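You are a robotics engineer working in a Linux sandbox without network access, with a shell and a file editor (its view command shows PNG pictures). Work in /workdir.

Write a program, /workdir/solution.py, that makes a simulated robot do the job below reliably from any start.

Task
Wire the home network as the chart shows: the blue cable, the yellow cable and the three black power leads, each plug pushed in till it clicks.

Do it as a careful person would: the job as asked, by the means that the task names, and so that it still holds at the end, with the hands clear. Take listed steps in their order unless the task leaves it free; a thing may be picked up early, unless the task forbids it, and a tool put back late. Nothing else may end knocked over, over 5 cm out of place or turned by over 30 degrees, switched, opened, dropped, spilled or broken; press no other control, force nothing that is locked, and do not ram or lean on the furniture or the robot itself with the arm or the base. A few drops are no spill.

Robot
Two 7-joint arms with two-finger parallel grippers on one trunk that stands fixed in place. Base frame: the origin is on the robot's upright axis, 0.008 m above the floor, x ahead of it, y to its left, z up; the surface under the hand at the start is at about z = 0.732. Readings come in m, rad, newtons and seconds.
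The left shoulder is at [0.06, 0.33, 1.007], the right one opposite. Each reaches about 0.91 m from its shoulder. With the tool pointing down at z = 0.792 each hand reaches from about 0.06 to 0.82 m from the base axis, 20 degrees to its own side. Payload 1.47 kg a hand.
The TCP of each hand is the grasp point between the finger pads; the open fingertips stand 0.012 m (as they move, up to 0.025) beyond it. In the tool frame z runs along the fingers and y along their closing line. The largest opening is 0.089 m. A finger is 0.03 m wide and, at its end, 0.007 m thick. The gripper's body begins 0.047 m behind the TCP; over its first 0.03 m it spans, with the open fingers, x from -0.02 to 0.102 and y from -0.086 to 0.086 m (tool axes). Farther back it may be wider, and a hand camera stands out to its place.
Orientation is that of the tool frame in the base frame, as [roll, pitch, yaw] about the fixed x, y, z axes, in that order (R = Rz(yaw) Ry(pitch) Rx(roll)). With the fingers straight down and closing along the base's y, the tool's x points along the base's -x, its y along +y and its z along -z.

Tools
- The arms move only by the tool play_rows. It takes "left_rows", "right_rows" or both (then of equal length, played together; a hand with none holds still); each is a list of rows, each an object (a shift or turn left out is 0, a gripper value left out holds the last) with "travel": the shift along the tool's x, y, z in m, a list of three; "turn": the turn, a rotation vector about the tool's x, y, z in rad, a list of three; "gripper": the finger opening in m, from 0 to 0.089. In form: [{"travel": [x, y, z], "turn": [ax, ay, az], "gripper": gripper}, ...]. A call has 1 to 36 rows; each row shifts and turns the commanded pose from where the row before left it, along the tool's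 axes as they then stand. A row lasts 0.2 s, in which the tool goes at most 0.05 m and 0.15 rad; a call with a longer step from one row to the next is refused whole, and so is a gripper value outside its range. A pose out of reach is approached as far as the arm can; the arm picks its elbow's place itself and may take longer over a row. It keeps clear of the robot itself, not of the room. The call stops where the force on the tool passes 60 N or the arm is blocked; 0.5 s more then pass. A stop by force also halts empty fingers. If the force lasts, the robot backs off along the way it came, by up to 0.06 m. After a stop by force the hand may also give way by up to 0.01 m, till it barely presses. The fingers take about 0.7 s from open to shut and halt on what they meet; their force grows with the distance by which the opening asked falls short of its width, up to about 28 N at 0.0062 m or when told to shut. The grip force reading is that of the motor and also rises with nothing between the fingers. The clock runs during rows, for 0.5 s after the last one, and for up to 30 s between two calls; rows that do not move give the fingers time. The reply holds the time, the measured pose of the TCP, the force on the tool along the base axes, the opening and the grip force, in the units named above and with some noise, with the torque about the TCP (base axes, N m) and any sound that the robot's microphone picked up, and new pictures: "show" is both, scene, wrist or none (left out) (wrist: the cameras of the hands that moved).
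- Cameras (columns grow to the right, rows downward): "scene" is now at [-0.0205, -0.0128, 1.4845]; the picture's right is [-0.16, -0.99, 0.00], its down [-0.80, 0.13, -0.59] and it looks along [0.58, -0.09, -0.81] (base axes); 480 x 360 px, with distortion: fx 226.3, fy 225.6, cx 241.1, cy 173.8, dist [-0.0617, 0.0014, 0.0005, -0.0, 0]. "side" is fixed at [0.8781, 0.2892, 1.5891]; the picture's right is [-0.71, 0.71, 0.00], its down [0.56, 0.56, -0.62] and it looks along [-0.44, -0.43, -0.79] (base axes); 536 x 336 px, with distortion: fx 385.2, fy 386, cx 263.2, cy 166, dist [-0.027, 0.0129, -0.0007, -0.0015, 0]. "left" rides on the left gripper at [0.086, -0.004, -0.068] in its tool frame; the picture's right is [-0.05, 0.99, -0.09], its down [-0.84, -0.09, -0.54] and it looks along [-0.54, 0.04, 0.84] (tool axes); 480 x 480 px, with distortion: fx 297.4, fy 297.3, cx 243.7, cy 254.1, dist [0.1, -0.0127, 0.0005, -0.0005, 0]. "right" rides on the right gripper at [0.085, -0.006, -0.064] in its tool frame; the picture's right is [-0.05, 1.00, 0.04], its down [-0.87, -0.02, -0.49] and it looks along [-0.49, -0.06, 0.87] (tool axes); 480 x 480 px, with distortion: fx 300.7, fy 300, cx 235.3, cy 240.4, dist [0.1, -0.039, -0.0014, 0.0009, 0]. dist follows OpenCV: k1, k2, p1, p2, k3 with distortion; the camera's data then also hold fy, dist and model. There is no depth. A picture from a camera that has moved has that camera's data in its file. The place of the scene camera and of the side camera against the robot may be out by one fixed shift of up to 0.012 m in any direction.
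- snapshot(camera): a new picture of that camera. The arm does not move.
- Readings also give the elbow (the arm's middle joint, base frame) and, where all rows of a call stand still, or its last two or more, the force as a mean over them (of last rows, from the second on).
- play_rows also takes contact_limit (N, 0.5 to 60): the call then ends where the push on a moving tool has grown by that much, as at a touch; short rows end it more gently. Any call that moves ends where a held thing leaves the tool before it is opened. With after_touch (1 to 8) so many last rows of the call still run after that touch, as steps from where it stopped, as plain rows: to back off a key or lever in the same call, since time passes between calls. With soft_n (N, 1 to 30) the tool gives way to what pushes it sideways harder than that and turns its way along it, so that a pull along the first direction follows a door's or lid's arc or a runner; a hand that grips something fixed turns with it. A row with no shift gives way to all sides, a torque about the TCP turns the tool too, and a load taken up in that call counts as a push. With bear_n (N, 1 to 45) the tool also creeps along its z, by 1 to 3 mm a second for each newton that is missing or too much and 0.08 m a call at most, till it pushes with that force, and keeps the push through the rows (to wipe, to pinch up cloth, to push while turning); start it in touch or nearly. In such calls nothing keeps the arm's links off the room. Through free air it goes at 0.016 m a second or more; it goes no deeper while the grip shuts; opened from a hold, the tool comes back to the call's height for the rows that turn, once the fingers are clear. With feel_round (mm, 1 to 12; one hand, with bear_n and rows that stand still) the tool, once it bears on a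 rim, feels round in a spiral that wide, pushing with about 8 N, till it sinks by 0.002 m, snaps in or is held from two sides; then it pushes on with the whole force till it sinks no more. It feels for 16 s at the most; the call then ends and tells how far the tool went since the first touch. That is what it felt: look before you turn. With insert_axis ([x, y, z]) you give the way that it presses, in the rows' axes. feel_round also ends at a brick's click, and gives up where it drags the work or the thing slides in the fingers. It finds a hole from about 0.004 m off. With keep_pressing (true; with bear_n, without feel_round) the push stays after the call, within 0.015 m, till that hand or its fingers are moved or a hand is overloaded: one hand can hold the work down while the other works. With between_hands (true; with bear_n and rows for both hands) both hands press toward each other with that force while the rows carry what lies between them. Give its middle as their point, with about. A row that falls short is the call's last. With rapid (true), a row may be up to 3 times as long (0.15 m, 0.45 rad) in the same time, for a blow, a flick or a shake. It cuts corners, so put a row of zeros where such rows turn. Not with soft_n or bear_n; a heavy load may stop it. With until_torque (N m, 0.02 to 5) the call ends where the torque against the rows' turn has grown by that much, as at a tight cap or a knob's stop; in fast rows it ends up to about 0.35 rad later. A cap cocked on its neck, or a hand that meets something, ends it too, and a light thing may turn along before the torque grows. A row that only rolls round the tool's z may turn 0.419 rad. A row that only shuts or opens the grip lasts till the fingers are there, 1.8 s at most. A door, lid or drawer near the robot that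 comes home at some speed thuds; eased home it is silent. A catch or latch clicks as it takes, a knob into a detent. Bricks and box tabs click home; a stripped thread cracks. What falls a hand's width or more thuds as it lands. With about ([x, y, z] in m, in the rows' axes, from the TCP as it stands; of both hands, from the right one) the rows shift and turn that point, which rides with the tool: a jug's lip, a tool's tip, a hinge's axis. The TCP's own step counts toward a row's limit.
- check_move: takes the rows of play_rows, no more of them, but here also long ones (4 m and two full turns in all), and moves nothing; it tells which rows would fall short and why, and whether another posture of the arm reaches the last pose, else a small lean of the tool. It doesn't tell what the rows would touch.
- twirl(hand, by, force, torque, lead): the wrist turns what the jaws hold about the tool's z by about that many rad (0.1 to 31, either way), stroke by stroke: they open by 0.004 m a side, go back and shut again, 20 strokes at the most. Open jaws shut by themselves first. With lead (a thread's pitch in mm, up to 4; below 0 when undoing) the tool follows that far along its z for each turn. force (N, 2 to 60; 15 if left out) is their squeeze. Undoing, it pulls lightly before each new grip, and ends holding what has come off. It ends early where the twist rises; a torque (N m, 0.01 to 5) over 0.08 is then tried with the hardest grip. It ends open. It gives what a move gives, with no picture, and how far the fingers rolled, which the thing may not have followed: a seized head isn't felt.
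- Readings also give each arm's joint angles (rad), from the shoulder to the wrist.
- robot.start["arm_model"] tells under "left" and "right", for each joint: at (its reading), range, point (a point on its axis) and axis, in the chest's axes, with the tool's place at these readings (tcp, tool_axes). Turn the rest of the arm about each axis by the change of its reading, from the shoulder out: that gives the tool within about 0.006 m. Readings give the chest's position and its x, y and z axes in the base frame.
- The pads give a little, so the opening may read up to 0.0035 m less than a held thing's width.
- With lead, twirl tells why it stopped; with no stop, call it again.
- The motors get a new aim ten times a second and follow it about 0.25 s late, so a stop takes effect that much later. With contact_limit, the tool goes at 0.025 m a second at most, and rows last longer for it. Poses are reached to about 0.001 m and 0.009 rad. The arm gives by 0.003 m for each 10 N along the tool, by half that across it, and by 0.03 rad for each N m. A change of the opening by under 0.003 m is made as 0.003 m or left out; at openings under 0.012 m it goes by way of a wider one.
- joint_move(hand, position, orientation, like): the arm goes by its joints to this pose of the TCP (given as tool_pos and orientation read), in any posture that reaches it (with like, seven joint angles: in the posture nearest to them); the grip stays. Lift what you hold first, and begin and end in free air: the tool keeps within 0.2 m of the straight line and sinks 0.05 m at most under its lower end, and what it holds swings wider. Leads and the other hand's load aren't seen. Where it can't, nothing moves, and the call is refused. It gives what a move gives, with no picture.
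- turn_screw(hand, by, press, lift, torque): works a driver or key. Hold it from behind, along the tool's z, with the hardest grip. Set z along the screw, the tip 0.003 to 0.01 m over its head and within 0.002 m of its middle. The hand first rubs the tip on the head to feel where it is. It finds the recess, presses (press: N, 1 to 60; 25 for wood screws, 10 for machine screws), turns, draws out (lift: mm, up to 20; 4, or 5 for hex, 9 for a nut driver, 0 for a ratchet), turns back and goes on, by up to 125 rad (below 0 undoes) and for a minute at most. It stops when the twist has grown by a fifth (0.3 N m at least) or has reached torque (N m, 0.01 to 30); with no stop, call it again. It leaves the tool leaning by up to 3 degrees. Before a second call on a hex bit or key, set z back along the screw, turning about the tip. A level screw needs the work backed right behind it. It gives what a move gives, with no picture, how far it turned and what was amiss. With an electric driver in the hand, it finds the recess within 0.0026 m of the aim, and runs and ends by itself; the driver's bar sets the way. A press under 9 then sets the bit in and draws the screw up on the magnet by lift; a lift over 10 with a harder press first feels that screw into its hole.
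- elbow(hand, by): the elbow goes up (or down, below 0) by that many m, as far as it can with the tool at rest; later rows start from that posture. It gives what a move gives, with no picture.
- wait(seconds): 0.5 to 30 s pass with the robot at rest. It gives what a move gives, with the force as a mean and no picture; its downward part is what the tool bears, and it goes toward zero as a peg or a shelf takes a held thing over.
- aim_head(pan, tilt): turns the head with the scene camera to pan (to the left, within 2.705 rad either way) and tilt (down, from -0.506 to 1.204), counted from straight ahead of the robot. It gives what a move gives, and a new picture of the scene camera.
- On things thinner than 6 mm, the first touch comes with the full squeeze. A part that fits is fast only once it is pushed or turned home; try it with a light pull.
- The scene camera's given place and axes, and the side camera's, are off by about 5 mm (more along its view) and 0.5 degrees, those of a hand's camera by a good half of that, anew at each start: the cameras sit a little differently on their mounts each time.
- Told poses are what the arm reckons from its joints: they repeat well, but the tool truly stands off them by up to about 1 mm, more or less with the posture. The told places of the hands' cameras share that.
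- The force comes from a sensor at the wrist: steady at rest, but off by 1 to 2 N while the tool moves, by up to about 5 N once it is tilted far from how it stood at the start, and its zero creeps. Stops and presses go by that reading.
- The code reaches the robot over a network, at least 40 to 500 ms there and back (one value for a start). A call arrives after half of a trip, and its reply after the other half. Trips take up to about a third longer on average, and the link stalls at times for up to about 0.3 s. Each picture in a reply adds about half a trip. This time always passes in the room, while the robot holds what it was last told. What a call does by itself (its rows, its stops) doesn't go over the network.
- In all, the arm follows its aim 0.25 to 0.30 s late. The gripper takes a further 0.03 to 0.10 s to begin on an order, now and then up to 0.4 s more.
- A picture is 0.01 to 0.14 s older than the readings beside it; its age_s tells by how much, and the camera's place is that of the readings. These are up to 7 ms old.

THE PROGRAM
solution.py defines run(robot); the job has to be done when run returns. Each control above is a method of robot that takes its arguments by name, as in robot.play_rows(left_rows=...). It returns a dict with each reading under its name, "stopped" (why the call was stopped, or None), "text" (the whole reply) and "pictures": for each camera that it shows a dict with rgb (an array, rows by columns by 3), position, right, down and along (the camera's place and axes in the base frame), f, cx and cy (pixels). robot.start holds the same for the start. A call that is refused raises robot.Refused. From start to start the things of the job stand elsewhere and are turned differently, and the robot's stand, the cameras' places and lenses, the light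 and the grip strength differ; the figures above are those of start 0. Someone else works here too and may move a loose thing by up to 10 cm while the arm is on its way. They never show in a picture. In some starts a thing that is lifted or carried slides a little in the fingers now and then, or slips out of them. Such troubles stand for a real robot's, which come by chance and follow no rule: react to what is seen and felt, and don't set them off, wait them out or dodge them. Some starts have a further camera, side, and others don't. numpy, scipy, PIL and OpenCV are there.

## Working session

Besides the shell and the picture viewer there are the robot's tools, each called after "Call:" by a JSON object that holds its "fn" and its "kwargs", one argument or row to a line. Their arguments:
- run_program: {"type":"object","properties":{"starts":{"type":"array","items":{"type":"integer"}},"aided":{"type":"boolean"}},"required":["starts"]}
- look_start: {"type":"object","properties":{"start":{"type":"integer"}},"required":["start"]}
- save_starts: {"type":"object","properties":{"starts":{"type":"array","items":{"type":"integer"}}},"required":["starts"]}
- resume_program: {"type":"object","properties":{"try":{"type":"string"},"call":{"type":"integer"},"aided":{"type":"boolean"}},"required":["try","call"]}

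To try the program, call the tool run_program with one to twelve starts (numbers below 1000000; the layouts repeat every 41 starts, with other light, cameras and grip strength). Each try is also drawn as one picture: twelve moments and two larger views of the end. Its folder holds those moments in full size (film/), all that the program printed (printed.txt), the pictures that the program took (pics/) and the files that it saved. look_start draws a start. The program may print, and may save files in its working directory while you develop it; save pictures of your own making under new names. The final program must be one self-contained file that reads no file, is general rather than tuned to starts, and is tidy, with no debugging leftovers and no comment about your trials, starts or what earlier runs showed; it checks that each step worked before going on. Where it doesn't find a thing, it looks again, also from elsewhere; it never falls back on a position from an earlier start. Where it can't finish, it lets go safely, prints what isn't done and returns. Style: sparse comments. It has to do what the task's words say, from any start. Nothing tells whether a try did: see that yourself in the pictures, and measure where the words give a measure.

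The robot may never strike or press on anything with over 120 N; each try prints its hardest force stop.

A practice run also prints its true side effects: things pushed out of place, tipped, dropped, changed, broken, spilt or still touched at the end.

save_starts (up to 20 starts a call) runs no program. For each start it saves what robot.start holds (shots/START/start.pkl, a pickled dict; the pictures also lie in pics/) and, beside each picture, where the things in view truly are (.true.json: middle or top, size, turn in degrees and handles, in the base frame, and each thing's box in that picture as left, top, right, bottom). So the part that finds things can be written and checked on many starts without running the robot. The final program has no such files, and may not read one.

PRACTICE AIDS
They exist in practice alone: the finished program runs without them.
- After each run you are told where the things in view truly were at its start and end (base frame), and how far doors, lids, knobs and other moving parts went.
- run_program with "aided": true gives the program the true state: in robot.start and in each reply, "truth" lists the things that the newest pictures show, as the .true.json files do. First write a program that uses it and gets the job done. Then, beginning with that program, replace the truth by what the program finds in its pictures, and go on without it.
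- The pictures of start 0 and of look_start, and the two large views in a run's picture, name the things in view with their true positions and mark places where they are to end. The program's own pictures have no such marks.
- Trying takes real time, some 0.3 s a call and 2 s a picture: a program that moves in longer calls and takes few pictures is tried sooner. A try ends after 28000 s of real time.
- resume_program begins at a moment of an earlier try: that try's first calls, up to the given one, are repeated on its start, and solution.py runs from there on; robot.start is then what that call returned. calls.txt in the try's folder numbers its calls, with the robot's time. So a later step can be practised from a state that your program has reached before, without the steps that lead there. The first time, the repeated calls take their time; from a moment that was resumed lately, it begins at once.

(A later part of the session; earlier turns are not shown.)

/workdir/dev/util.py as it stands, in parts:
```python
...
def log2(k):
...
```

```bash
cd /workdir/dev; awk '{c=substr($1,3)+0; if(c>=228 && c<=292) print}' ../runs/039_start85/dbg.txt | cut -c1-260; cat pic.py p.sh
```

```text
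[c229 t621 r897] survey black [0.84 0.82 0.3 ] ['a3(764,87,7,-139 m0.82 ERR 0.9 1.7 1.3 -175 t90)', 'a5(660,123,7,-71 m0.84)']
[c229 t621 r897] survey yellow [0.76 0.2 ] ['l7(380,240,7,-90 m0.76)']
[c229 t621 r897] survey blue [0.98 0.9 ] ['u8(-58,220,7,93 m0.98)', 'u9(531,277,7,-101 m0.90)']
[c230 t624 r899] JOINT_MOVE
[c231 t626 r900] JOINT_MOVE
[c231 t626 r900] FETCH right l7(380,240,7,-90 m0.76) socket 2 tries 1 
[c235 t635 r908] inspect l7(380,240,8,-89 m0.74 ERR -2.7 0.5 1.2 0 t87) raw 8.2 [-0.24  0.03]
[c235 t635 r909] grasp [-1.558 -0.2   -0.1  ] cost 0.39 ready 1 blocked 0.085 width 0.015
[c237 t639 r911] elbow right -0.0253 from 0.5304 [-1.356  0.686  1.845  2.524 -0.552  1.018 -1.426]
[c238 t642 r914] hover 0.6233 [-0.7  0.   0.   0. ]
[c241 t648 r924] pick short 0.0007 spare 0.0001 [ 0.3 -0.4  0.1] 27.8
[c244 t667 r999] before l7(150,34,42,0 m0.74 ERR -8.8 -1.2 0.0 -7 t103) tip [-0.4  8.8 -2.1] rot [ 0 -1  0] F [ 2  9 -2] w 15.1 true [-2 25  0] 13 7 slip -28
[c245 t670 r1010] push 14 depth -6.4 tip [-2.1  6.4 -8.3] rot [ 1 -2  0] F [ 1  1 -1] w 15.1 true [-3 24 -3] 23 5 slip -27
[c248 t678 r1051] STOP stopped in row 10 (right hand): it sank and bears again, or is held from two sides; the commanded pose is now the measured one
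[c248 t678 r1051] push F12 depth 20.0 tip [ -0.  -20.    1.5] rot [0 3 0] F [1 0 0] w 14.8 true [ 0 10 11] 73 0 slip -15
[c250 t696 r1107] lay down 0.405 0.13 -1.5588 crowd 0.0011
[c261 t726 r1168] survey black [0.84 0.83 0.28 0.26] ['a3(765,85,7,-142 m0.83 ERR 1.7 1.0 1.3 -179 t90)', 'a5(660,123,7,-71 m0.84)']
[c262 t729 r1172] survey yellow [] ['l7(406,128,18,-90 m0.00 ERR -0.0 30.3 -6.4 12 t130)']
[c262 t729 r1173] survey blue [0.7] ['u8(-58,220,7,93 m0.00 ERR -79.2 -82.2 138.3 49 t16)', 'u9(317,34,15,-79 m0.70 ERR -5.7 30.9 -34.7 56 t106)']
[c263 t732 r1175] JOINT_MOVE
[c264 t735 r1177] JOINT_MOVE
[c264 t735 r1177] haul yellow [-0.092  0.     0.003] 0.0
[c264 t735 r1177] FETCH right l7(406,128,18,-90 m0.00 ERR -0.0 30.3 -6.4 12 t130) socket 2 tries 3 
[c268 t744 r1184] inspect l7(400,156,22,-149 m0.32 ERR 0.3 2.4 -2.2 -47 t130) raw 22.5 [ 0.725 -0.47 ]
[c268 t744 r1184] grasp [-2.608 -0.2    0.   ] cost -0.21 ready 0 blocked 0.005 width 0.015
[c270 t750 r1187] elbow right -0.0277 from 0.5138 [-1.414  0.665  1.749  2.48  -0.595  0.873 -1.059]
[c271 t754 r1190] hover 0.6965 [-1.4 -0.7  0.   0. ]
[c274 t759 r1196] pick short 0.0009 spare -0.0019 [ 0.2 -0.4 -0.4] 27.8
[c275 t761 r1202] lay down 0.36 0.22 -1.8919 crowd 0.0003
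[c276 t768 r1216] SNAG l7(400,155,67,-149 m0.32 ERR 1.7 13.4 21.6 -91 t116) [ 0.6 -0.1  0.6]
[c278 t778 r1239] SNAG l7(361,211,37,-108 m0.32 ERR 2.2 6.8 15.4 -96 t97) [ 0.1 -0.2  1.2]
[c288 t800 r1271] survey black [0.88 0.86 0.31 0.24] ['a3(765,87,7,-142 m0.88 ERR 0.1 2.3 1.3 -179 t90)', 'a5(660,124,7,-71 m0.86)']
[c289 t804 r1274] survey yellow [0.42] ['l7(365,226,15,-127 m0.42 ERR 5.2 3.3 -8.7 -25 t127)']
[c289 t804 r1275] survey blue [0.67 0.66] ['u8(307,46,30,-82 m0.66 ERR -3.3 16.2 -19.7 51 t106)', 'u9(315,37,18,-79 m0.67 ERR -4.5 27.4 -31.7 55 t106)']
[c290 t806 r1277] JOINT_MOVE
[c291 t814 r1282] JOINT_MOVE
[c291 t814 r1282] SHIFT right u8(307,46,30,-82 m0.66 ERR -3.3 16.2 -19.7 51 t106) socket 4 tries 0 
# pic.py RUN call[l|r] ... : whole wrist pictures
import sys; from util import *
L=log2('/workdir/runs/'+sys.argv[1]); ims=[]
for a in sys.argv[2:]:
    h={'l':'left','r':'right'}[a[-1]]; c=int(a[:-1])
    while h not in L[c][2]['pictures']: c+=1
    ims.append(lab(L[c][2]['pictures'][h]['rgb'],'%d %s'%(c,h)))
save('a',tile(ims,min(3,len(ims))),0.8)
awk -v a=$2 -v b=$3 '{c=substr($1,3)+0; if(c>=a && c<=b) print}' ../runs/$1/dbg.txt | grep -E '\] (push|SPOIL|before|STOP|SEATED|HEARD)' | grep -v -E 'sank' | sed -E "s/^\[c([0-9]+) t([0-9]+) r[0-9]+\] /\1 t\2 /; s/push //; s/depth [-0-9.]* //; s/ +/ /g; s/\[ /[/g; s/\. / /g; s/\.\]/]/g; s/ \]/]/g; s/before [^ ]* m[^)]*\)/before/" | cut -c1-150
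```

View /workdir/runs/039_start85/film.png

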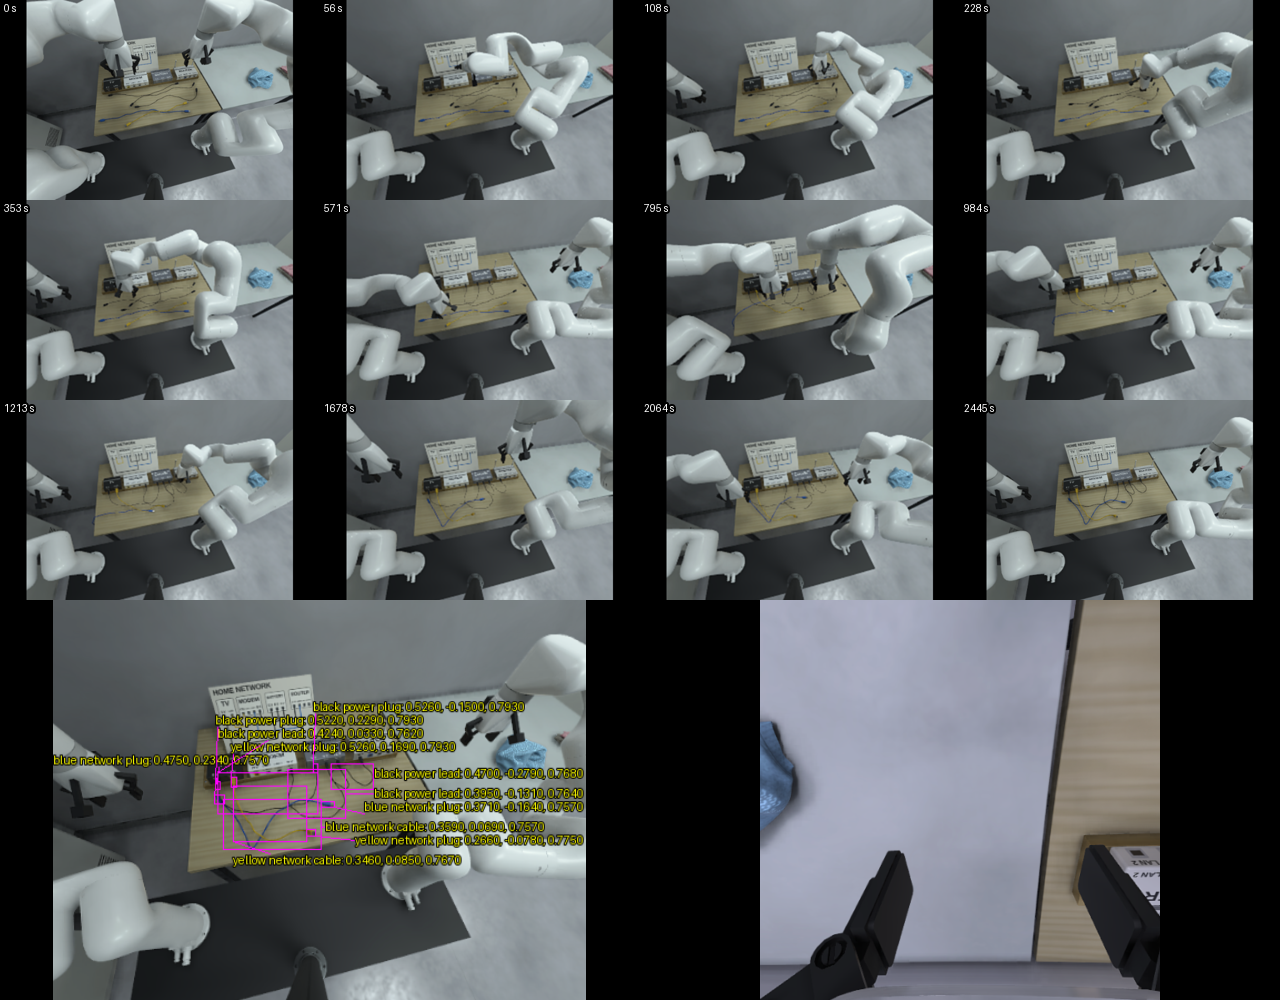

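```bash
cd /workdir/dev; python3 pic.py 039_start85 233r 238r 244r 245r 248r 254l
```

```text
(no output)
```

View /workdir/v/a.png

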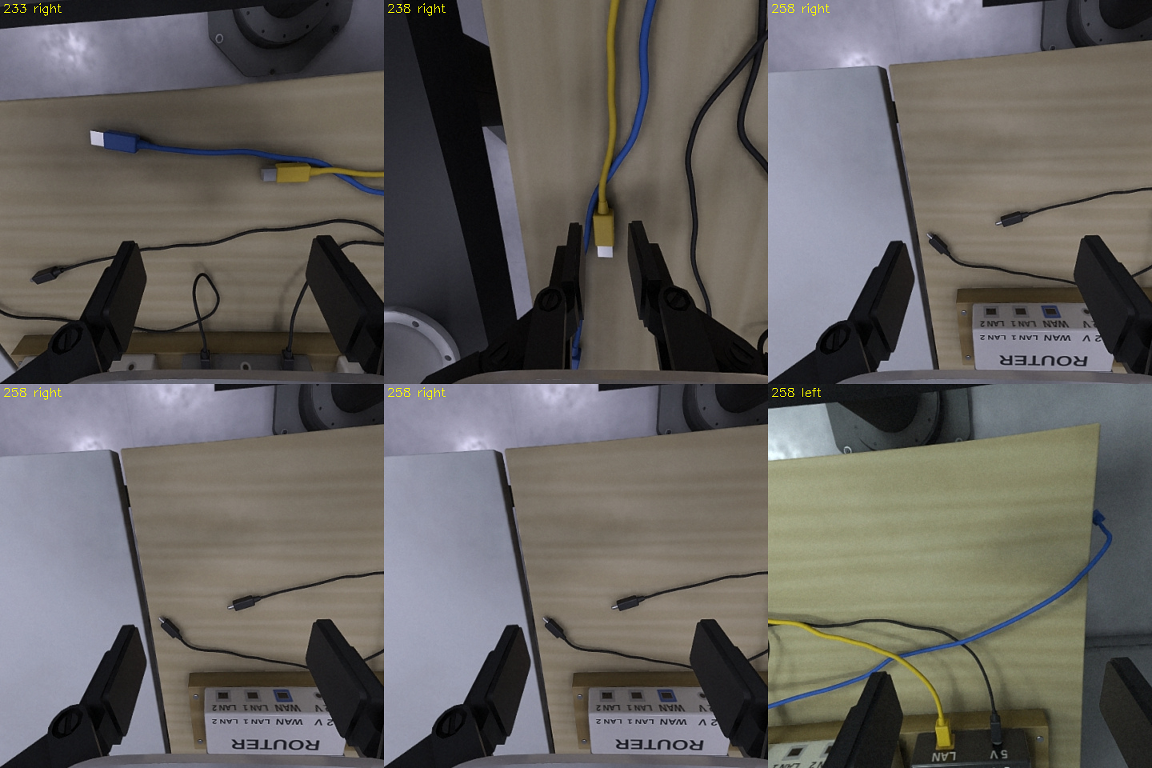

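```bash
cd /workdir/dev; for r in $(ls ../runs | grep -E '^0(2[2-9]|3[0-9])'); do [ -f ../runs/$r/dbg.txt ] && ./w.sh $r | sed 's/ JOINT_MOVE//g; s/ERR [-0-9. ]* t[0-9]* //' | grep -E ' g[01]/\.(0[5-9]|1[0-2])' | grep -v tow | sed "s/^/$r /" | sed 's/_start/ /; s/([-0-9,]*)//; s/ p14.*OK/ OK/' | cut -c1-150; done
```

```text
022 101 c71 F r a2->8 g1/.069 short0.0033 spare-0.0001 OK
022 110 c178 F r l7->2 g1/.066 OK
022 112 c366 F l u8->4 g1/.081 short0.0037 spare0.0002 OK
022 117 c436 F l u8->4 g1/.062 SNAG SNAG SNAG SNAG lay(120,220,99 c0.00) SNAG SNAG
022 118 c78 F r a4->8 g1/.109 OK
022 118 c225 F r a3->7 g1/.107 OK
022 118 c301 F l u8->4 g1/.051 OK
022 121 c54 S l u8->4 g0/.052 lay(-30,200,110 c0.00)
022 121 c243 F l l6->1 g1/.109 short0.0039 spare0.0002 OK
022 121 c340 F l l7->2 g1/.054 OK
022 121 c431 F l u8->4 g1/.073 OK
022 130 c274 F l u8->4 g1/.072 short0.0036 spare0.0001 SNAG SNAG SNAG SNAG lay(105,200,87 c0.00)
022 130 c325 F l u8->4 g0/.058 lay(165,210,65 c0.00)
022 83 c50 F r a1->6 g1/.085 OK
022 83 c314 F r u9->10 g1/.102 OK
023 121 c201 F l l6->1 g1/.097 OK
023 51 c28 S l a2->5 g0/.067 short0.0101 spare-1.0000
023 56 c90 F l a2->5 g1/.100 OK
023 58 c31 F r a5->6 g1/.113 PAIRS1 OK
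023 58 c86 F r a2->8 g1/.117 OK
023 58 c306 F l u8->4 g1/.076 OK
023 66 c414 F l u8->4 g1/.051 OK
024 44 c335 F l u8->4 g1/.053 OK
024 50 c29 S r a1->7 g0/.053 END PAIRS1 lay(615,120,-85 c0.00)
024 50 c117 F l a0->5 g1/.088 OK
024 52 c30 F r a5->6 g1/.057 OK
024 53 c122 F l a2->5 g1/.050 OK
024 54 c188 F r l7->2 g1/.053 OK
024 55 c200 F r l7->2 g1/.083 OK
024 57 c508 F l u8->4 g1/.051 SNAG SNAG
024 57 c557 F l u8->4 g1/.059 OK
024 61 c86 S r l7->2 g0/.125 lay(375,240,-113 c0.00)
024 61 c153 F l a0->5 g1/.088 OK
024 61 c334 F r u9->10 g1/.055 OK
024 70 c439 F l u8->4 g1/.085 OK
025 50 c29 S r a1->7 g0/.053 END PAIRS1 lay(615,120,-85 c0.00)
025 50 c122 F l a0->5 g1/.089 OK
025 50 c215 F l l6->1 g1/.051 short0.0034 spare-0.0002 OK
025 73 c95 F r a2->8 g1/.055 short0.0100 spare-1.0000
025 78 c316 F r a1->9 g0/.090 short0.0031 spare-0.0001 lay(285,220,-102 c0.00)
025 85 c235 F r l7->2 g1/.085 OK
025 86 c242 F r l7->2 g1/.050 OK
025 86 c266 F r a3->7 g1/.059 OK
025 88 c58 F r a1->6 g1/.107 OK
025 88 c127 F l a0->8 g1/.123 short0.0080 spare-1.0000
025 89 c334 F l u8->4 g0/.054 lay(165,220,115 c0.00)
025 93 c28 F r a1->6 g1/.089 OK
025 98 c328 F l l7->2 g0/.054 short0.0007 spare-0.0011 END lay(405,170,-85 c0.00)
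025 98 c424 F r a1->7 g0/.054 short0.0036 spare0.0004 lay(510,150,-83 c0.00)
025 98 c523 F l u8->4 g1/.070 short0.0033 spare0.0002 OK
026 47 c58 F r a3->6 g1/.110 OK
026 48 c294 F l u8->4 g1/.110 SNAG SNAG
026 48 c360 F l u8->4 g0/.069 lay(180,200,64 c0.00)
026 60 c76 F r a0->8 g1/.060 OK
026 60 c179 F r l7->2 g1/.101 OK
026 68 c51 F r a3->6 g1/.051 PAIRS1 OK MIX
026 69 c29 S r l7->2 g0/.053 lay(480,260,-96 c0.00)
026 72 c214 F l l7->2 g0/.050 short0.0006 spare-0.0014 END lay(390,150,-105 c0.00)
026 72 c235 F l l7->2 g1/.101 OK MIX
026 72 c263 F l a5!->7 g1/.060 lay(405,110,19 c0.00) <thud>
026 77 c83 F r a2->8 g1/.090 OK
026 77 c250 F r a1->7 g1/.060 OK
026 77 c273 S r a5->9 g0/.071 END lay(600,90,-64 c0.00)
026 88 c58 F r a3->6 g1/.105 OK
026 88 c109 F l a0->8 g1/.117 short0.0079 spare-1.0000
029 334 c58 F r a3->6 g1/.106 OK
029 334 c203 S r l7->2 g0/.050 lay(480,120,-19 c0.00)
029 334 c273 F l l7->2 g1/.091 OK
029 375 c257 F l l7->2 g1/.082 OK
029 416 c85 F r a3->6 g1/.104 OK
029 416 c140 S r a5!->9 g0/.058 short0.0049 spare0.0006 lay(615,80,0 c0.00) SNAG MIX
029 416 c294 F r a1!->7 g1/.097 OK
029 457 c59 F r a5->6 g1/.099 OK
029 498 c58 F r a3->6 g1/.098 OK
029 539 c58 F r a5->6 g1/.108 OK
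029 539 c257 F l l7->2 g1/.113 p14:-3 F12:-2 F12:6 R9:9 B17:9 B22:13 B26:15 R12:24 lay(390,200,-95 c0.00) SNAG SNAG MIX
029 539 c364 F r a3!->7 g1/.063 short0.0083 spare-1.0000
030 334 c266 F r l7->2 g1/.051 OK
030 539 c127 F l a0->8 g1/.057 short0.0077 spare-1.0000
036 1570 c111 F l a0->5 g1/.056 OK
036 703 c132 F l a4->8 g1/.065 short0.0074 spare-1.0000
036 709 c120 F l a4->5 g1/.072 OK
036 714 c28 F r a5->6 g1/.101 PAIRS1 OK
036 714 c83 F r a0->8 g1/.109 OK
036 714 c262 F r a3->7 g1/.054 OK
036 723 c28 S l a4->8 g0/.056 END lay(165,90,61 c0.00)
036 723 c379 F l u8->4 g1/.097 OK
036 733 c79 F r a4->8 g1/.088 OK
036 733 c258 F r a3->7 g1/.103 OK
039 1434 c519 F r l7->2 g1/.085 SNAG STOP:n row 3 (right hand): the held thing left STOP:n row 1 (right hand): the held thing left SNAG STOP:n row 2 (
039 1434 c590 F l l7->2 g0/.102 short0.0012 spare-0.0290
039 1434 c627 F l l7->2 g0/.119 short0.0003 spare-0.0290
039 1434 c707 F l l7->2 g1/.128 short0.0019 spare0.0042 lay(165,150,-21 c0.00) STOP:n row 4 (left hand): the force on the too <thud>
039 1570 c113 F l a0->5 g1/.053 OK
039 539 c130 F l a0->8 g1/.054 short0.0069 spare-1.0000
039 539 c245 F l l6->1 g1/.118 OK
039 539 c290 F l l7->2 g1/.111 OK
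039 85 c231 F r l7->2 g1/.085 p14:-6 F12:20 lay(405,130,-89 c0.00) haul
039 85 c474 F r u9!->10 g1/.081 short0.0010 spare-0.0019 lay(270,260,-108 c0.00)
039 98 c474 F l u8->4 g1/.069 OK
```

```bash
cd /workdir/dev; awk '{c=substr($1,3)+0; if(c>=138 && c<=200 || c>=705 && c<=730) print}' ../runs/039_start1434/dbg.txt | grep -v -E "JOINT|elbow|survey b" | cut -c1-230
```

```text
[c138 t381 r616] FETCH left l6(28,268,7,132 m0.76) socket 1 tries 1 
[c142 t389 r623] inspect l6(28,268,11,132 m0.91 e -0.8 -0.5 -0.3 0 t71) raw 11.0 [-0.435  0.03 ]
[c143 t391 r624] grasp [2.229 0.04  0.1  ] cost -0.59 ready 1 blocked 0.000 width 0.015
[c146 t398 r629] hover 0.9608 [-0.7  0.   0.   0. ]
[c149 t404 r634] pick short 0.0002 spare 0.0002 [ 0.2 -0.4  0.4] 27.9
[c152 t419 r680] before l6(59,33,42,0 m0.91 ERR -4.0 0.9 -1.1 0 t98) tip [ 0.3  4.6 -0.1] rot [0 0 0] F [0 0 0] w 15.2 true [ 0 29  1] 8 0 slip -9
[c153 t422 r686] push 14 depth -0.7 tip [-0.2  0.7 -2.4] rot [0 0 0] F [ 1  1 -3] w 15.2 true [ 0 25 -2] 8 0 slip -8
[c156 t441 r725] push F12 depth 0.8 tip [-0.4 -0.8 -2. ] rot [ 0  0 -2] F [-1 13  4] w 14.8 true [ 0 23 -1] 7 0 slip -9
[c159 t461 r763] push F12 depth 1.5 tip [-0.3 -1.5 -1.8] rot [ 0  0 -4] F [2 9 3] w 14.8 true [ 0 23 -1] 6 0 slip -8
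[c162 t471 r780] STOP stopped in row 10 (left hand): it sank and bears again, or is held from two sides; the commanded pose is now the measured one
[c162 t471 r780] push F12 depth 0.8 tip [-0.7 -0.8 -1.9] rot [ 0 -1 -1] F [1 0 0] w 14.8 true [ 0 24 -1] 6 0 slip -8
[c163 t478 r794] push R9 depth 2.5 tip [-0.5 -2.5 -3. ] rot [ 0 -1 -1] F [ 1 11  4] w 15.6 true [ 0 22 -1] 7 0 slip -9
[c164 t481 r797] push B17 depth 3.1 tip [-0.8 -3.1 -2.8] rot [ 0 -2 -1] F [ 0 17  6] w 15.6 true [ 0 21 -1] 6 0 slip -9
[c165 t484 r802] push B22 depth 3.2 tip [-0.8 -3.2 -2.8] rot [ 0 -2 -1] F [ 0 22  5] w 15.6 true [ 0 21 -1] 6 0 slip -9
[c166 t492 r820] push R8 depth 7.3 tip [-0.1 -7.3 -0.4] rot [ 0 -1 -1] F [0 8 0] w 15.6 true [ 0 19  0] 3 0 slip -6
[c167 t494 r824] push B23 depth 9.5 tip [ 0.1 -9.5 -0.4] rot [ 0 -2 -1] F [-1 23  8] w 15.6 true [ 0 16  1] 2 0 slip -7
[c168 t497 r829] push B26 depth 10.4 tip [ -0.2 -10.4  -0.3] rot [ 0 -2 -1] F [-1 25  7] w 15.6 true [ 0 15  1] 1 0 slip -7
[c169 t500 r833] HEARD snap
[c169 t500 r833] push B31 depth 12.1 tip [ -0.1 -12.1  -0.4] rot [ 0 -2 -1] F [ 0 32  8] w 15.6 true [ 0 14  1] 1 0 slip -7
[c169 t500 r833] SEATED 1
[c176 t513 r847] survey yellow [0.96] ['l7(335,286,7,-114 m0.96)']
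[c178 t518 r849] FETCH right l7(335,286,7,-114 m0.96) socket 2 tries 1 
[c182 t526 r856] inspect l7(335,286,6,-111 m0.89 e -1.5 0.5 0.1 1 t90) raw 5.0 [ 0.045 -0.03 ]
[c182 t526 r857] grasp [-2.041  0.04   0.   ] cost -0.56 ready 1 blocked 0.000 width 0.015
[c185 t533 r861] hover 0.9409 [0.  1.4 0.  0. ]
[c188 t539 r866] pick short 0.0006 spare 0.0002 [ 0.  -0.5 -0.5] 28.0
[c189 t541 r873] STOP stopped in row 4 (right hand): the held thing left the tool; the commanded pose is now the measured one
[c189 t541 r873] LOST 0.0
[c196 t556 r887] survey yellow [0.96] ['l7(331,288,7,-118 m0.96)']
[c197 t558 r889] FETCH right l7(331,288,7,-118 m0.96) socket 2 tries 2 
[c705 t1833 r3065] survey yellow [0.86] ['l7(134,62,7,-13 m0.86)']
[c707 t1837 r3068] FETCH left l7(134,62,7,-13 m0.86) socket 2 tries 17 
[c711 t1846 r3075] inspect l7(133,62,6,-16 m0.85 ERR 0.7 1.9 -2.9 0 t90) raw 7.8 [0.015 0.62 ]
[c711 t1846 r3076] grasp [-0.373  0.04   0.   ] cost 0.46 ready 1 blocked 0.128 width 0.015
[c712 t1849 r3078] hover 0.654 [   1.4   -1.4    0.  -150. ]
[c715 t1854 r3090] pick short 0.0019 spare 0.0042 [ 0.5 -2.1  2.7] 28.2
[c716 t1856 r3097] lay down 0.165 0.15 -0.3739 crowd 0.003
[c722 t1874 r3192] STOP stopped in row 4 (left hand): the force on the tool passed its limit at 76 N (the readings are from after the stop); the commanded pose is now the measured one
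[c727 t1885 r3254] HEARD thud
[c729 t1889 r3259] survey yellow [0.61 0.29] ['l7(242,105,30,-32 m0.61 ERR 1.7 1.3 -6.3 27 t114)']
```

```bash
cd /workdir/dev; awk '{c=substr($1,3)+0; if(c>=322 && c<=375) print}' ../runs/039_start1434/dbg.txt | grep -v -E "JOINT|survey bla" | cut -c1-230; python3 - <<'E'
from util import *
L=log2('/workdir/runs/039_start1434')
for c in list(range(356,371))+list(range(714,728)):
    tag,name,r,k=L[c]
    print(c,tag,name,np.round(r['left_tool_pos'],3),r['left_contact_force'],r['left_grip_width'],r.get('heard'),(r.get('stopped') or '')[:60],k.get('contact_limit'))
E
python3 pic.py 039_start1434 329l 352l 354l 357l 367l 712l
```

```text
[c326 t910 r1462] survey blue [0.61] ['u8(97,187,7,125 m0.61 ERR -2.7 -0.4 -8.3 -9 t98)']
[c327 t912 r1463] FETCH left u8(97,187,7,125 m0.61 ERR -2.7 -0.4 -8.3 -9 t98) socket 4 tries 1 
[c331 t921 r1470] inspect u8(97,188,12,129 m0.81 ERR -2.2 -0.1 -3.1 -5 t98) raw 12.2 [ 0.24 -0.44]
[c332 t922 r1471] elbow left 0.0253 from 0.8178 [-0.935  0.754  1.415  2.042 -0.688  1.293 -2.417]
[c332 t922 r1471] grasp [ 2.163  0.25  -0.1  ] cost -0.15 ready 1 blocked 0.035 width 0.015
[c332 t922 r1472] tow cord 25 leash 0.1068 cost 0.0246 [0.2   0.161 0.002]
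[c332 t922 r1472] tow to [0.193 0.201 0.003] 0.2986 0.2161 -0.4 0.1087
[c335 t928 r1477] cord [0.2   0.162 0.002] 4.5347 0.9945
[c340 t944 r1504] pinch 0.0065 0.0007 [ 0.  -1.   0.7]
[c350 t968 r1551] survey blue [0.46] ['u8(128,173,7,91 m0.46)']
[c351 t970 r1553] FETCH left u8(128,173,7,91 m0.46) socket 4 tries 2 
[c355 t980 r1560] inspect u8(126,174,6,91 m0.62 e -0.8 -0.5 0.1 2 t90) raw 4.0 [0.03 0.09]
[c355 t980 r1561] grasp [1.503 0.04  0.   ] cost -0.29 ready 1 blocked 0.034 width 0.015
[c357 t984 r1563] elbow left -0.02 from 0.5622 [-1.159  0.672  1.627  2.325 -0.705  1.028 -1.518]
[c358 t987 r1565] hover 0.7835 [ -0.7   0.7   0.  -30. ]
[c361 t992 r1580] pick short 0.0045 spare 0.0002 [ 6.2 -2.   2.5] 27.7
[c362 t994 r1587] lay down 0.12 0.22 1.5005 crowd 0.0007
[c363 t1000 r1606] HEARD pop
[c371 t1018 r1624] UNSEATED 2 {0: np.float64(0.98), 9: np.float64(0.95), 8: np.float64(0.99), 6: np.float64(0.96), 5: np.float64(0.89), 7: np.float64(0.99), 1: np.float64(0.62), 2: np.float64(0.01), 10: np.float64(1.0)}
[c371 t1018 r1624] survey yellow [0.87] ['l7(256,131,7,-54 m0.87)']
[c371 t1018 r1624] survey blue [0.51] ['u8(112,220,7,95 m0.51)']
[c372 t1020 r1625] FETCH right l7(256,131,7,-54 m0.87) socket 2 tries 3 
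356 fetch/pick/reach_round/begin_turn play_rows [0.438 0.166 0.864] [0.1, -0.9, 0.7] 0.0887 None  None
357 fetch/pick/reach_round/begin_turn/swing_elbow elbow [0.437 0.165 0.864] [0.1, -0.7, 0.5] 0.0887 None  None
358 fetch/pick/reach_round play_rows [0.395 0.162 0.817] [-0.1, -0.8, 0.5] 0.026 None  None
359 fetch/pick/reach_round/guarded play_rows [0.395 0.164 0.79 ] [1.3, -1.3, 1.5] 0.026 None  6
360 fetch/pick/reach_round/guarded play_rows [0.397 0.163 0.779] [2.5, -1.7, 2.4] 0.0264 None stopped in row 8 (left hand): the force on the tool changed  5
361 _logged_step/fetch/pick/grip play_rows [0.398 0.163 0.78 ] [6.2, -2.0, 2.5] 0.0152 None  None
362 fetch/pick/guarded play_rows [0.394 0.163 0.806] [1.3, -1.2, 0.3] 0.0152 None  12
363 lay_down/carry/guarded play_rows [0.35  0.174 0.801] [0.1, -1.1, 0.1] 0.0152 pop  9
364 _logged_step/lay_down/guarded play_rows [0.35  0.174 0.781] [-0.1, -0.7, 0.3] 0.0152 None  4
365 lay_down/set_down/release/grip play_rows [0.35  0.174 0.781] [0.0, -0.8, 0.5] 0.026 None  None
366 lay_down/set_down/release/withdraw play_rows [0.35  0.173 0.816] [0.0, -1.2, 0.4] 0.026 None  None
367 set_down/release/withdraw/guarded play_rows [0.35  0.173 0.864] [-0.3, -0.9, 0.2] 0.026 None  7
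368 survey/look play_rows [0.392 0.306 0.943] [-0.1, -0.9, 0.4] 0.0887 None  None
369 survey/look play_rows [0.376 0.105 0.944] [0.0, -0.6, 0.1] 0.0887 None  None
370 survey/look play_rows [0.448 0.1   0.941] [-0.5, -0.3, 0.4] 0.0887 None  None
714 fetch/pick/reach_round/guarded play_rows [0.499 0.157 0.777] [0.4, -0.5, 1.7] 0.0256 None stopped in row 8 (left hand): the force on the tool changed  5
715 _logged_step/fetch/pick/grip play_rows [0.499 0.156 0.777] [0.5, -2.1, 2.7] 0.0192 None  None
716 fetch/pick/guarded play_rows [0.498 0.158 0.805] [0.8, -0.9, -0.3] 0.0192 None  12
717 lay_down/carry/guarded play_rows [0.41  0.134 0.795] [2.5, -2.1, 0.4] 0.0192 None  9
718 _logged_step/lay_down/guarded play_rows [0.41  0.133 0.777] [2.4, -2.1, 2.7] 0.0192 None  4
719 lay_down/set_down/release/grip play_rows [0.41  0.134 0.776] [2.6, -0.6, 3.3] 0.0256 None  None
720 lay_down/set_down/release/withdraw play_rows [0.408 0.134 0.81 ] [1.3, -0.9, -0.2] 0.0256 None  None
721 set_down/release/withdraw/guarded play_rows [0.409 0.134 0.864] [1.9, -1.5, -0.7] 0.0256 None  7
722 survey/look play_rows [0.417 0.183 0.897] [9.5, -15.9, -7.2] 0.0887 None stopped in row 4 (left hand): the force on the tool passed i None
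723 survey/look/guarded play_rows [0.419 0.183 0.899] [7.3, -14.0, -6.1] 0.0887 None stopped in row 1 (left hand): the force on the tool changed  15
724 survey/look/guarded play_rows [0.419 0.183 0.899] [7.8, -13.9, -6.5] 0.0887 None  15
725 survey/look/pictured snapshot [0.419 0.183 0.899] [7.8, -13.9, -6.5] 0.0887 None  None
726 survey/look/pictured snapshot [0.419 0.183 0.899] [7.8, -13.9, -6.5] 0.0887 None  None
727 survey/look play_rows [0.371 0.111 0.945] [1.1, -0.9, 0.1] 0.0883 thud  None
```

View /workdir/v/a.png

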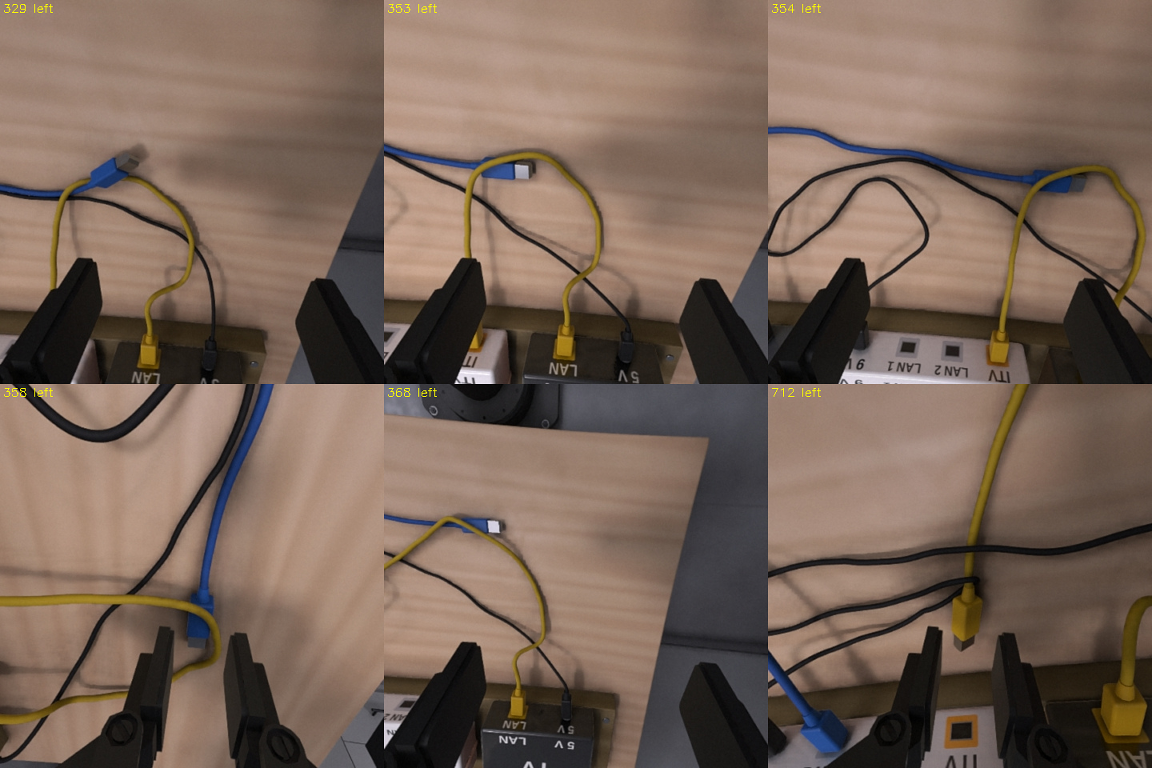

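```bash
cd /workdir/dev; cat util.py; sed -n 1,208p p1_cam.py | grep -n -A14 -E "^def (paint|seen|occupied|known_mean|placed)"; cat x43.py; grep -n -A12 "def view" p5_arms.py
```

```text
import pickle, json, numpy as np, cv2, glob, os
def load(n): return pickle.load(open(f'/workdir/shots/{n}/start.pkl','rb'))
def truth(n):
    out={}
    for f in glob.glob(f'/workdir/shots/{n}/pics/*.true.json'):
        for t in json.load(open(f))['things']:
            out[(t['name'],tuple(t['centre']))]=t
    return list(out.values())
def save(name,rgb,s=1):
    if s!=1: rgb=cv2.resize(rgb,None,fx=s,fy=s,interpolation=cv2.INTER_CUBIC)
    if rgb.ndim==2: rgb=np.dstack([rgb]*3)
    cv2.imwrite('/workdir/v/'+name+'.png',np.ascontiguousarray(rgb[...,::-1]))
def tile(ims,n):
    h=max(i.shape[0] for i in ims); w=max(i.shape[1] for i in ims)
    r=(len(ims)+n-1)//n
    o=np.zeros((r*h,n*w,3),np.uint8)
    for k,i in enumerate(ims):
        if i.ndim==2: i=np.dstack([i]*3)
        o[k//n*h:k//n*h+i.shape[0],k%n*w:k%n*w+i.shape[1]]=i
    return o
def lab(im,t):
    im=np.ascontiguousarray(im.copy()); cv2.putText(im,str(t),(3,15),0,.5,(255,255,0),1); return im
def rundir(k): return sorted(glob.glob('/workdir/runs/%03d_*'%k))[0]
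def log(k): return pickle.load(open(rundir(k)+'/log.pkl','rb'))
def pics(k): return [(t,c,p) for t,n,r in log(k) for c,p in (r.get('pictures') or {}).items()]
class Cam:
    def __init__(s,p):
        s.rgb=p['rgb']; s.o=np.array(p['position'],float)
        R=np.array([p['right'],p['down'],p['along']],float); u,_,vt=np.linalg.svd(R); s.R=u@vt
        s.K=np.array([[p['f'],0,p['cx']],[0,p.get('fy',p['f']),p['cy']],[0,0,1.]]); s.d=np.array(p.get('dist',[0]*5),float)
    def px(s,P):
        c=(np.asarray(P,float)-s.o)@s.R.T
        z=np.maximum(c[...,2],1e-3); x=c[...,0]/z; y=c[...,1]/z; r=np.minimum(x*x+y*y,2.2)
        k1,k2,p1,p2,k3=s.d; g=1+r*(k1+r*(k2+r*k3))
        u=x*g+2*p1*x*y+p2*(r+2*x*x); v=y*g+p1*(r+2*y*y)+2*p2*x*y
        return np.stack([s.K[0,0]*u+s.K[0,2],s.K[1,1]*v+s.K[1,2]],-1)
    def ray(s,uv):
        n=cv2.undistortPoints(np.array(uv,float).reshape(-1,1,2),s.K,s.d).reshape(-1,2)
        d=np.c_[n,np.ones(len(n))]@s.R; d/=np.linalg.norm(d,axis=1)[:,None]
        return d.reshape(np.shape(uv)[:-1]+(3,))
    def sample(s,P,img=None):
        m=s.px(P).astype(np.float32)
        return cv2.remap(s.rgb if img is None else img,m[...,0],m[...,1],cv2.INTER_CUBIC)
def tri(obs):
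    A=np.zeros((3,3)); b=np.zeros(3)
    for c,uv in obs:
        d=c.ray(uv); M=np.eye(3)-np.outer(d,d); A+=M; b+=M@c.o
    P=np.linalg.solve(A,b)
    return P,[np.round(c.px(P)-uv,1) for c,uv in obs]
def grid(o,u,v,us,vs): return np.asarray(o)+np.asarray(us)[None,:,None]*np.asarray(u)+np.asarray(vs)[:,None,None]*np.asarray(v)
from scipy.spatial.transform import Rotation as Rot
def pose(r,h): return np.array(r[h+'_tool_pos']),Rot.from_euler('xyz',r[h+'_orientation']).as_matrix()
STARTS=[n for n in range(41) if n!=8]
def log2(k):
    d=rundir(k) if isinstance(k,int) else k
    f=open(d+'/log.pks','rb');out=[]
    while 1:
        try: e=pickle.load(f)
        except Exception: return out
        for c,p in e[2]['pictures'].items(): e[2]['pictures'][c]=Lazy(p)
        if out:
            for k_,v in out[-1][2].items():
                if k_.startswith(('left_','right_')): e[2].setdefault(k_,v)
        out.append(e)
class Lazy(dict):
    def __getitem__(s,k):
        v=dict.__getitem__(s,k)
        return cv2.imdecode(v,1)[...,::-1 if s.get('jpg') else 1] if k=='rgb' else v
def states(d):
    f=open(d+'/state.pks','rb'); S=[]
    while 1:
        try: S.append(pickle.load(f))
        except Exception: return S
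D10=[1,3,5,6,19,24,32,40]
def data10(n):
    from src import View
    d='/workdir/runs/010_start%d'%n; L=log2(d); row,S,tz,shift,T=pickle.load(open(d+'/meta.pkl','rb'))
    T.sort(key=lambda t:-t['centre'][1]); V=lambda i,h:View(L[i][2],h,shift[h])
    survey=[V(i,h) for h in ('left','right') for i in (8,7)]
    close=[[V(9+3*(k%5)+j,'left' if k<5 else 'right') for j in range(3)] for k in range(10)]
    return row,tz,T,V(6,'left'),survey,close,L
def surveys(d):
    """(state, bench, views) for each step of a run"""
    from src import View,Bench,paint
    L=log2(d)
    for st in states(d):
        idx=[i for i in range(st[0]+1) if 'survey' in L[i][0] and L[i][2]['pictures']]
        k=len(idx)-1
        while k and idx[k]-idx[k-1]<4 and idx[-1]-idx[k-1]<8: k-=1
        b=Bench(st[1],st[2])
        yield st,b,(lambda st=st,b=b,ii=idx[k:]:[paint(View(L[i][2],h,st[5][h]),b) for i in ii for h in L[i][2]['pictures']])
83:def placed(points, poses):
84-    """Points under poses given as rows of x, y, z, yaw."""
85-    c, s = np.cos(poses[:, 3:4]), np.sin(poses[:, 3:4])
86-    x, y, z = np.moveaxis(points, -1, 0)
87-    return np.stack([poses[:, :1] + c * x - s * y, poses[:, 1:2] + s * x + c * y, poses[:, 2:3] + z], -1)
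88-
89-
90-def count_near(places, points, reach):
91-    return sum(np.linalg.norm(points - place, axis=-1) < reach for place in places)
92-
93-
94-def disc(radius):
95-    r = span(np.floor(radius), 1)
96-    return (np.hypot(r[:, None], r[None]) <= radius).astype(np.uint8)
97-
from util import *
from src import *
import itertools
runs=[d for d in sorted(glob.glob('/workdir/runs/0[2-3][0-9]_*')) if os.path.exists(d+'/state.pks') and int(d.split('/')[-1][:3])>=20]
ev=[];n=0
for d in runs:
    S=states(d)
    if len(S)<6: continue
    n+=1
    for a,b in zip(S,S[1:]):
        A,B=a[-1],b[-1]
        def ch(i,j):
            p,q=A[i]['pose'],B[j]['pose']
            held=(A[i]['tries'],A[i]['shifts'])!=(B[i]['tries'],B[i]['shifts'])
            if held:
                if i==j: return 0.012
                p=B[i]['pose']
            return np.linalg.norm(p[:3]-q[:3])+.02*abs(wrap(p[3]-q[3]))
        for i,j in itertools.combinations(range(6),2):
            if (i-j)%2 or any(X[k]['seated'] or X[k]['pose'] is None for X in (A,B) for k in (i,j)): continue
            f=lambda c:1+c/.003
            r=f(ch(i,j))*f(ch(j,i))/f(ch(i,i))/f(ch(j,j))
            if r<14: ev.append((r,d.split('/')[-1],b[0],i,j,[round(ch(*k)*1000) for k in((i,i),(j,j),(i,j),(j,i))],round(B[i]['match'],2),round(B[j]['match'],2),sum(p['seated'] for p in B[:6])))
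print(n,'runs')
for t in (2.72,4,5,7.4,10,14): print(t,sum(e[0]<t for e in ev),len({e[1] for e in ev if e[0]<t}))
for e in sorted(ev):
    if 2.72<e[0]<10: print('%.1f'%e[0],*e[1:])
50:    def view(self, hand, reading=None):
51-        return View(reading or self.pictured(hand), hand, self.shift[hand], self.cast[hand])
52-
53-    def calibrate(self, hand):
54-        view = View(self.pictured(hand), hand)
55-        shift, quality = camera_shift(view)
56-        self.fits[hand].append((quality, shift @ view.tool, colour_cast(view)))
57-        qualities, shifts, casts = map(np.array, zip(*self.fits[hand]))
58-        good = qualities >= max(0.5, qualities.max() - 0.15)
59-        self.shift[hand] = np.median(shifts[good], 0) if good.any() else np.zeros(3)
60-        self.cast[hand] = np.median(casts, 0)
61-        self.eye[hand] = (view.eye - view.tcp) @ view.tool + self.shift[hand]
62-
```

```bash
cd /workdir/dev; sed -n 1,135p p4_plugs.py; grep -n -A8 "^def known_mean" p*.py; nproc
```

```text
# ---------------------------------------------------------------- the table and the cables

MIDDLE, LEFT_EDGE, FRONT_EDGE = 0.32, -0.11, 0.313      # in table coordinates
# Where plugs are sought: the least match, the region with its height, and whether they may stand on end there.
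SEARCHES = ((0.2, (-0.13, 0.86, 0.004, 0.34, 0.007), False),    # on the table
            (0.55, (-0.13, 0.86, 0.01, 0.32, 0.018), False),    # on cords
            (0.6, (-0.13, 0.86, 0.04, 0.32, 0.03), False),      # in the air
            (0.62, (-0.13, 0.86, -0.08, 0.01, 0.078), False),   # on the devices
            (0.55, (0.84, 1.1, -0.05, 0.34, 0.007), False),     # on the next table
            (0.28, (-0.09, 0.76, 0.012, 0.29, 0.015), True))    # propped up by their cords


@dataclass(frozen=True)
class Kind:
    half: tuple     # half the length, width and height of a plug's body
    nose: float     # length of its metal end
    relief: float   # radius of its strain relief
    cord: float     # radius of the cord
    length: float   # from plug to plug when taut


KINDS = {'black': Kind((0.014, 0.006, 0.006), 0.009, 0.0033, 0.00175, 0.563),
         'yellow': Kind((0.0145, 0.0075, 0.0065), 0.012, 0.004, 0.0025, 0.444),
         'blue': Kind((0.0145, 0.0075, 0.0065), 0.012, 0.004, 0.0025, 0.604)}


@dataclass(eq=False)
class Plug:
    colour: str
    pose: np.ndarray = None     # middle of the body, then yaw, pitch and roll
    match: float = 0.0          # 0 while it isn't seen
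    trusted: np.ndarray = None  # its pose when it was last held or seen well
    end: str = None             # which end of its cable it was at first
    home: float = None          # where along the row it was first seen
    socket: int = None
    seated: bool = False
    tries: int = 0              # to plug it in
    shifts: int = 0             # tries to get it out of the way
    rolls: int = 0              # quarter turns about its axis that it needs, either way
    caught: bool = False        # its cord hooks another on the way to the socket

    @property
    def kind(self):
        return KINDS[self.colour]

    @property
    def place(self):
        return self.pose[:3]

    @property
    def axis(self):
        return plug_axes(self.pose)[:, 0]

    @property
    def steep(self):
        return abs(self.pose[4]) > 0.4

    @property
    def tip(self):
        return self.place + self.axis * (self.kind.half[0] + self.kind.nose)


def plug_axes(poses):
    return Rotation.from_euler('ZYX', poses[..., 3:] * [1, -1, 1]).as_matrix()


class Bench:
    """Table coordinates: along the row from its first socket, out from the devices' faces, up from the table."""

    def __init__(self, row, table):
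        self.row, self.yaw, self.table = row, row[3], table
        self.origin = np.r_[row[:2], table]
        self.along, self.out = heading(self.yaw - np.pi / 2), -heading(self.yaw)
        self.axes = np.array([self.along, self.out, UP])

    def point(self, along, out, up):
        return np.stack(np.broadcast_arrays(along, out, up), -1) @ self.axes + self.origin

    def grid(self, first, last, near, far, up):
        return self.point(np.arange(first, last, 0.002), np.arange(near, far, 0.002)[:, None], up)

    def coordinates(self, points):
        return np.moveaxis((points - self.origin) @ self.axes.T, -1, 0)

    def margin(self, points):
        """How far points are inside the table's free edges."""
        along, out, _ = self.coordinates(points)
        return np.minimum(along - LEFT_EDGE, FRONT_EDGE - out)


def ramp(value, low, high):
    return np.clip((value - low) / (high - low), 0, 1)


def paint(view, bench):
    """Gives the view a map, from 0 to 1, for each cable colour and one for anything that isn't bare table."""
    red, green, blue = np.moveaxis(blur(view.rgb, 0.8) + 3, 2, 0)
    pale, warm = 2 * blue / (red + green), (red - blue) / (red + blue + 6)
    top = bench.point(*lattice(np.arange(-0.08, 0.78, 0.01), np.arange(0.02, 0.29, 0.01), [0]).T)
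    usual = view.at(view.masked(np.dstack([pale, warm, red])), top)
    usual = usual[np.isfinite(usual[:, 0])]
    usual_pale, usual_warm, usual_red = np.median(usual, 0) if len(usual) else (0.75, 0.15, 140)
    width = int(np.clip(0.016 * view.focal[0] / (view.eye[2] - bench.table), 8, 60))
    ground = cv2.medianBlur(np.minimum(red, 255).astype(np.uint8), 9)[1::3, 1::3]
    ground = cv2.resize(cv2.morphologyEx(ground, cv2.MORPH_CLOSE, disc(0.65 * width)), red.shape[::-1])
    ground = np.minimum(blur(ground.astype(np.float32), width / 4), 1.2 * usual_red)
    tint = cv2.medianBlur((128 + 127 * warm).astype(np.uint8), 4 * width + 1) / 127 - 128 / 127
    grey = ramp(tint - warm, 0, 0.1)
    maps = {'yellow': ramp(pale / usual_pale, 0.9, 0.45), 'blue': ramp(warm, -0.06, -0.28)}
    maps['black'] = (ramp(red / ground - 0.2 * grey, 0.54, 0.28) * ramp(warm, -0.22, -0.1)
                     * ramp(warm, usual_warm + 0.17, usual_warm + 0.03))
    for colour, other in itertools.permutations(('yellow', 'blue')):    # a cord lying on a plug doesn't cut it in two
        on_top = cv2.dilate(np.maximum(maps[other], maps['black']), disc(0.1 * width + 1))
        whole = cv2.morphologyEx(maps[colour], cv2.MORPH_CLOSE, disc(0.35 * width))
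        maps[colour] = np.maximum(maps[colour], np.minimum(on_top, whole))
    maps['any'] = np.max([*maps.values(), ramp(red / ground, 0.6, 0.4), ramp(grey, 0.6, 1)], 0)
    view.maps = {name: view.masked(image) for name, image in maps.items()}
    return view


def seen(views, name, points):
    return np.array([view.at(view.maps[name], points) for view in views])


def known_mean(values, axis=0):
    return np.nansum(values, axis) / np.maximum(np.isfinite(values).sum(axis), 1)


def occupied(views, points):
    """Low where at least one view sees the bare table through the point."""
    return np.nan_to_num(np.fmin.reduce(seen(views, 'any', points), 0), nan=0.5)


p4_plugs.py:127:def known_mean(values, axis=0):
p4_plugs.py-128-    return np.nansum(values, axis) / np.maximum(np.isfinite(values).sum(axis), 1)
p4_plugs.py-129-
p4_plugs.py-130-
p4_plugs.py-131-def occupied(views, points):
p4_plugs.py-132-    """Low where at least one view sees the bare table through the point."""
p4_plugs.py-133-    return np.nan_to_num(np.fmin.reduce(seen(views, 'any', points), 0), nan=0.5)
p4_plugs.py-134-
p4_plugs.py-135-
2
```

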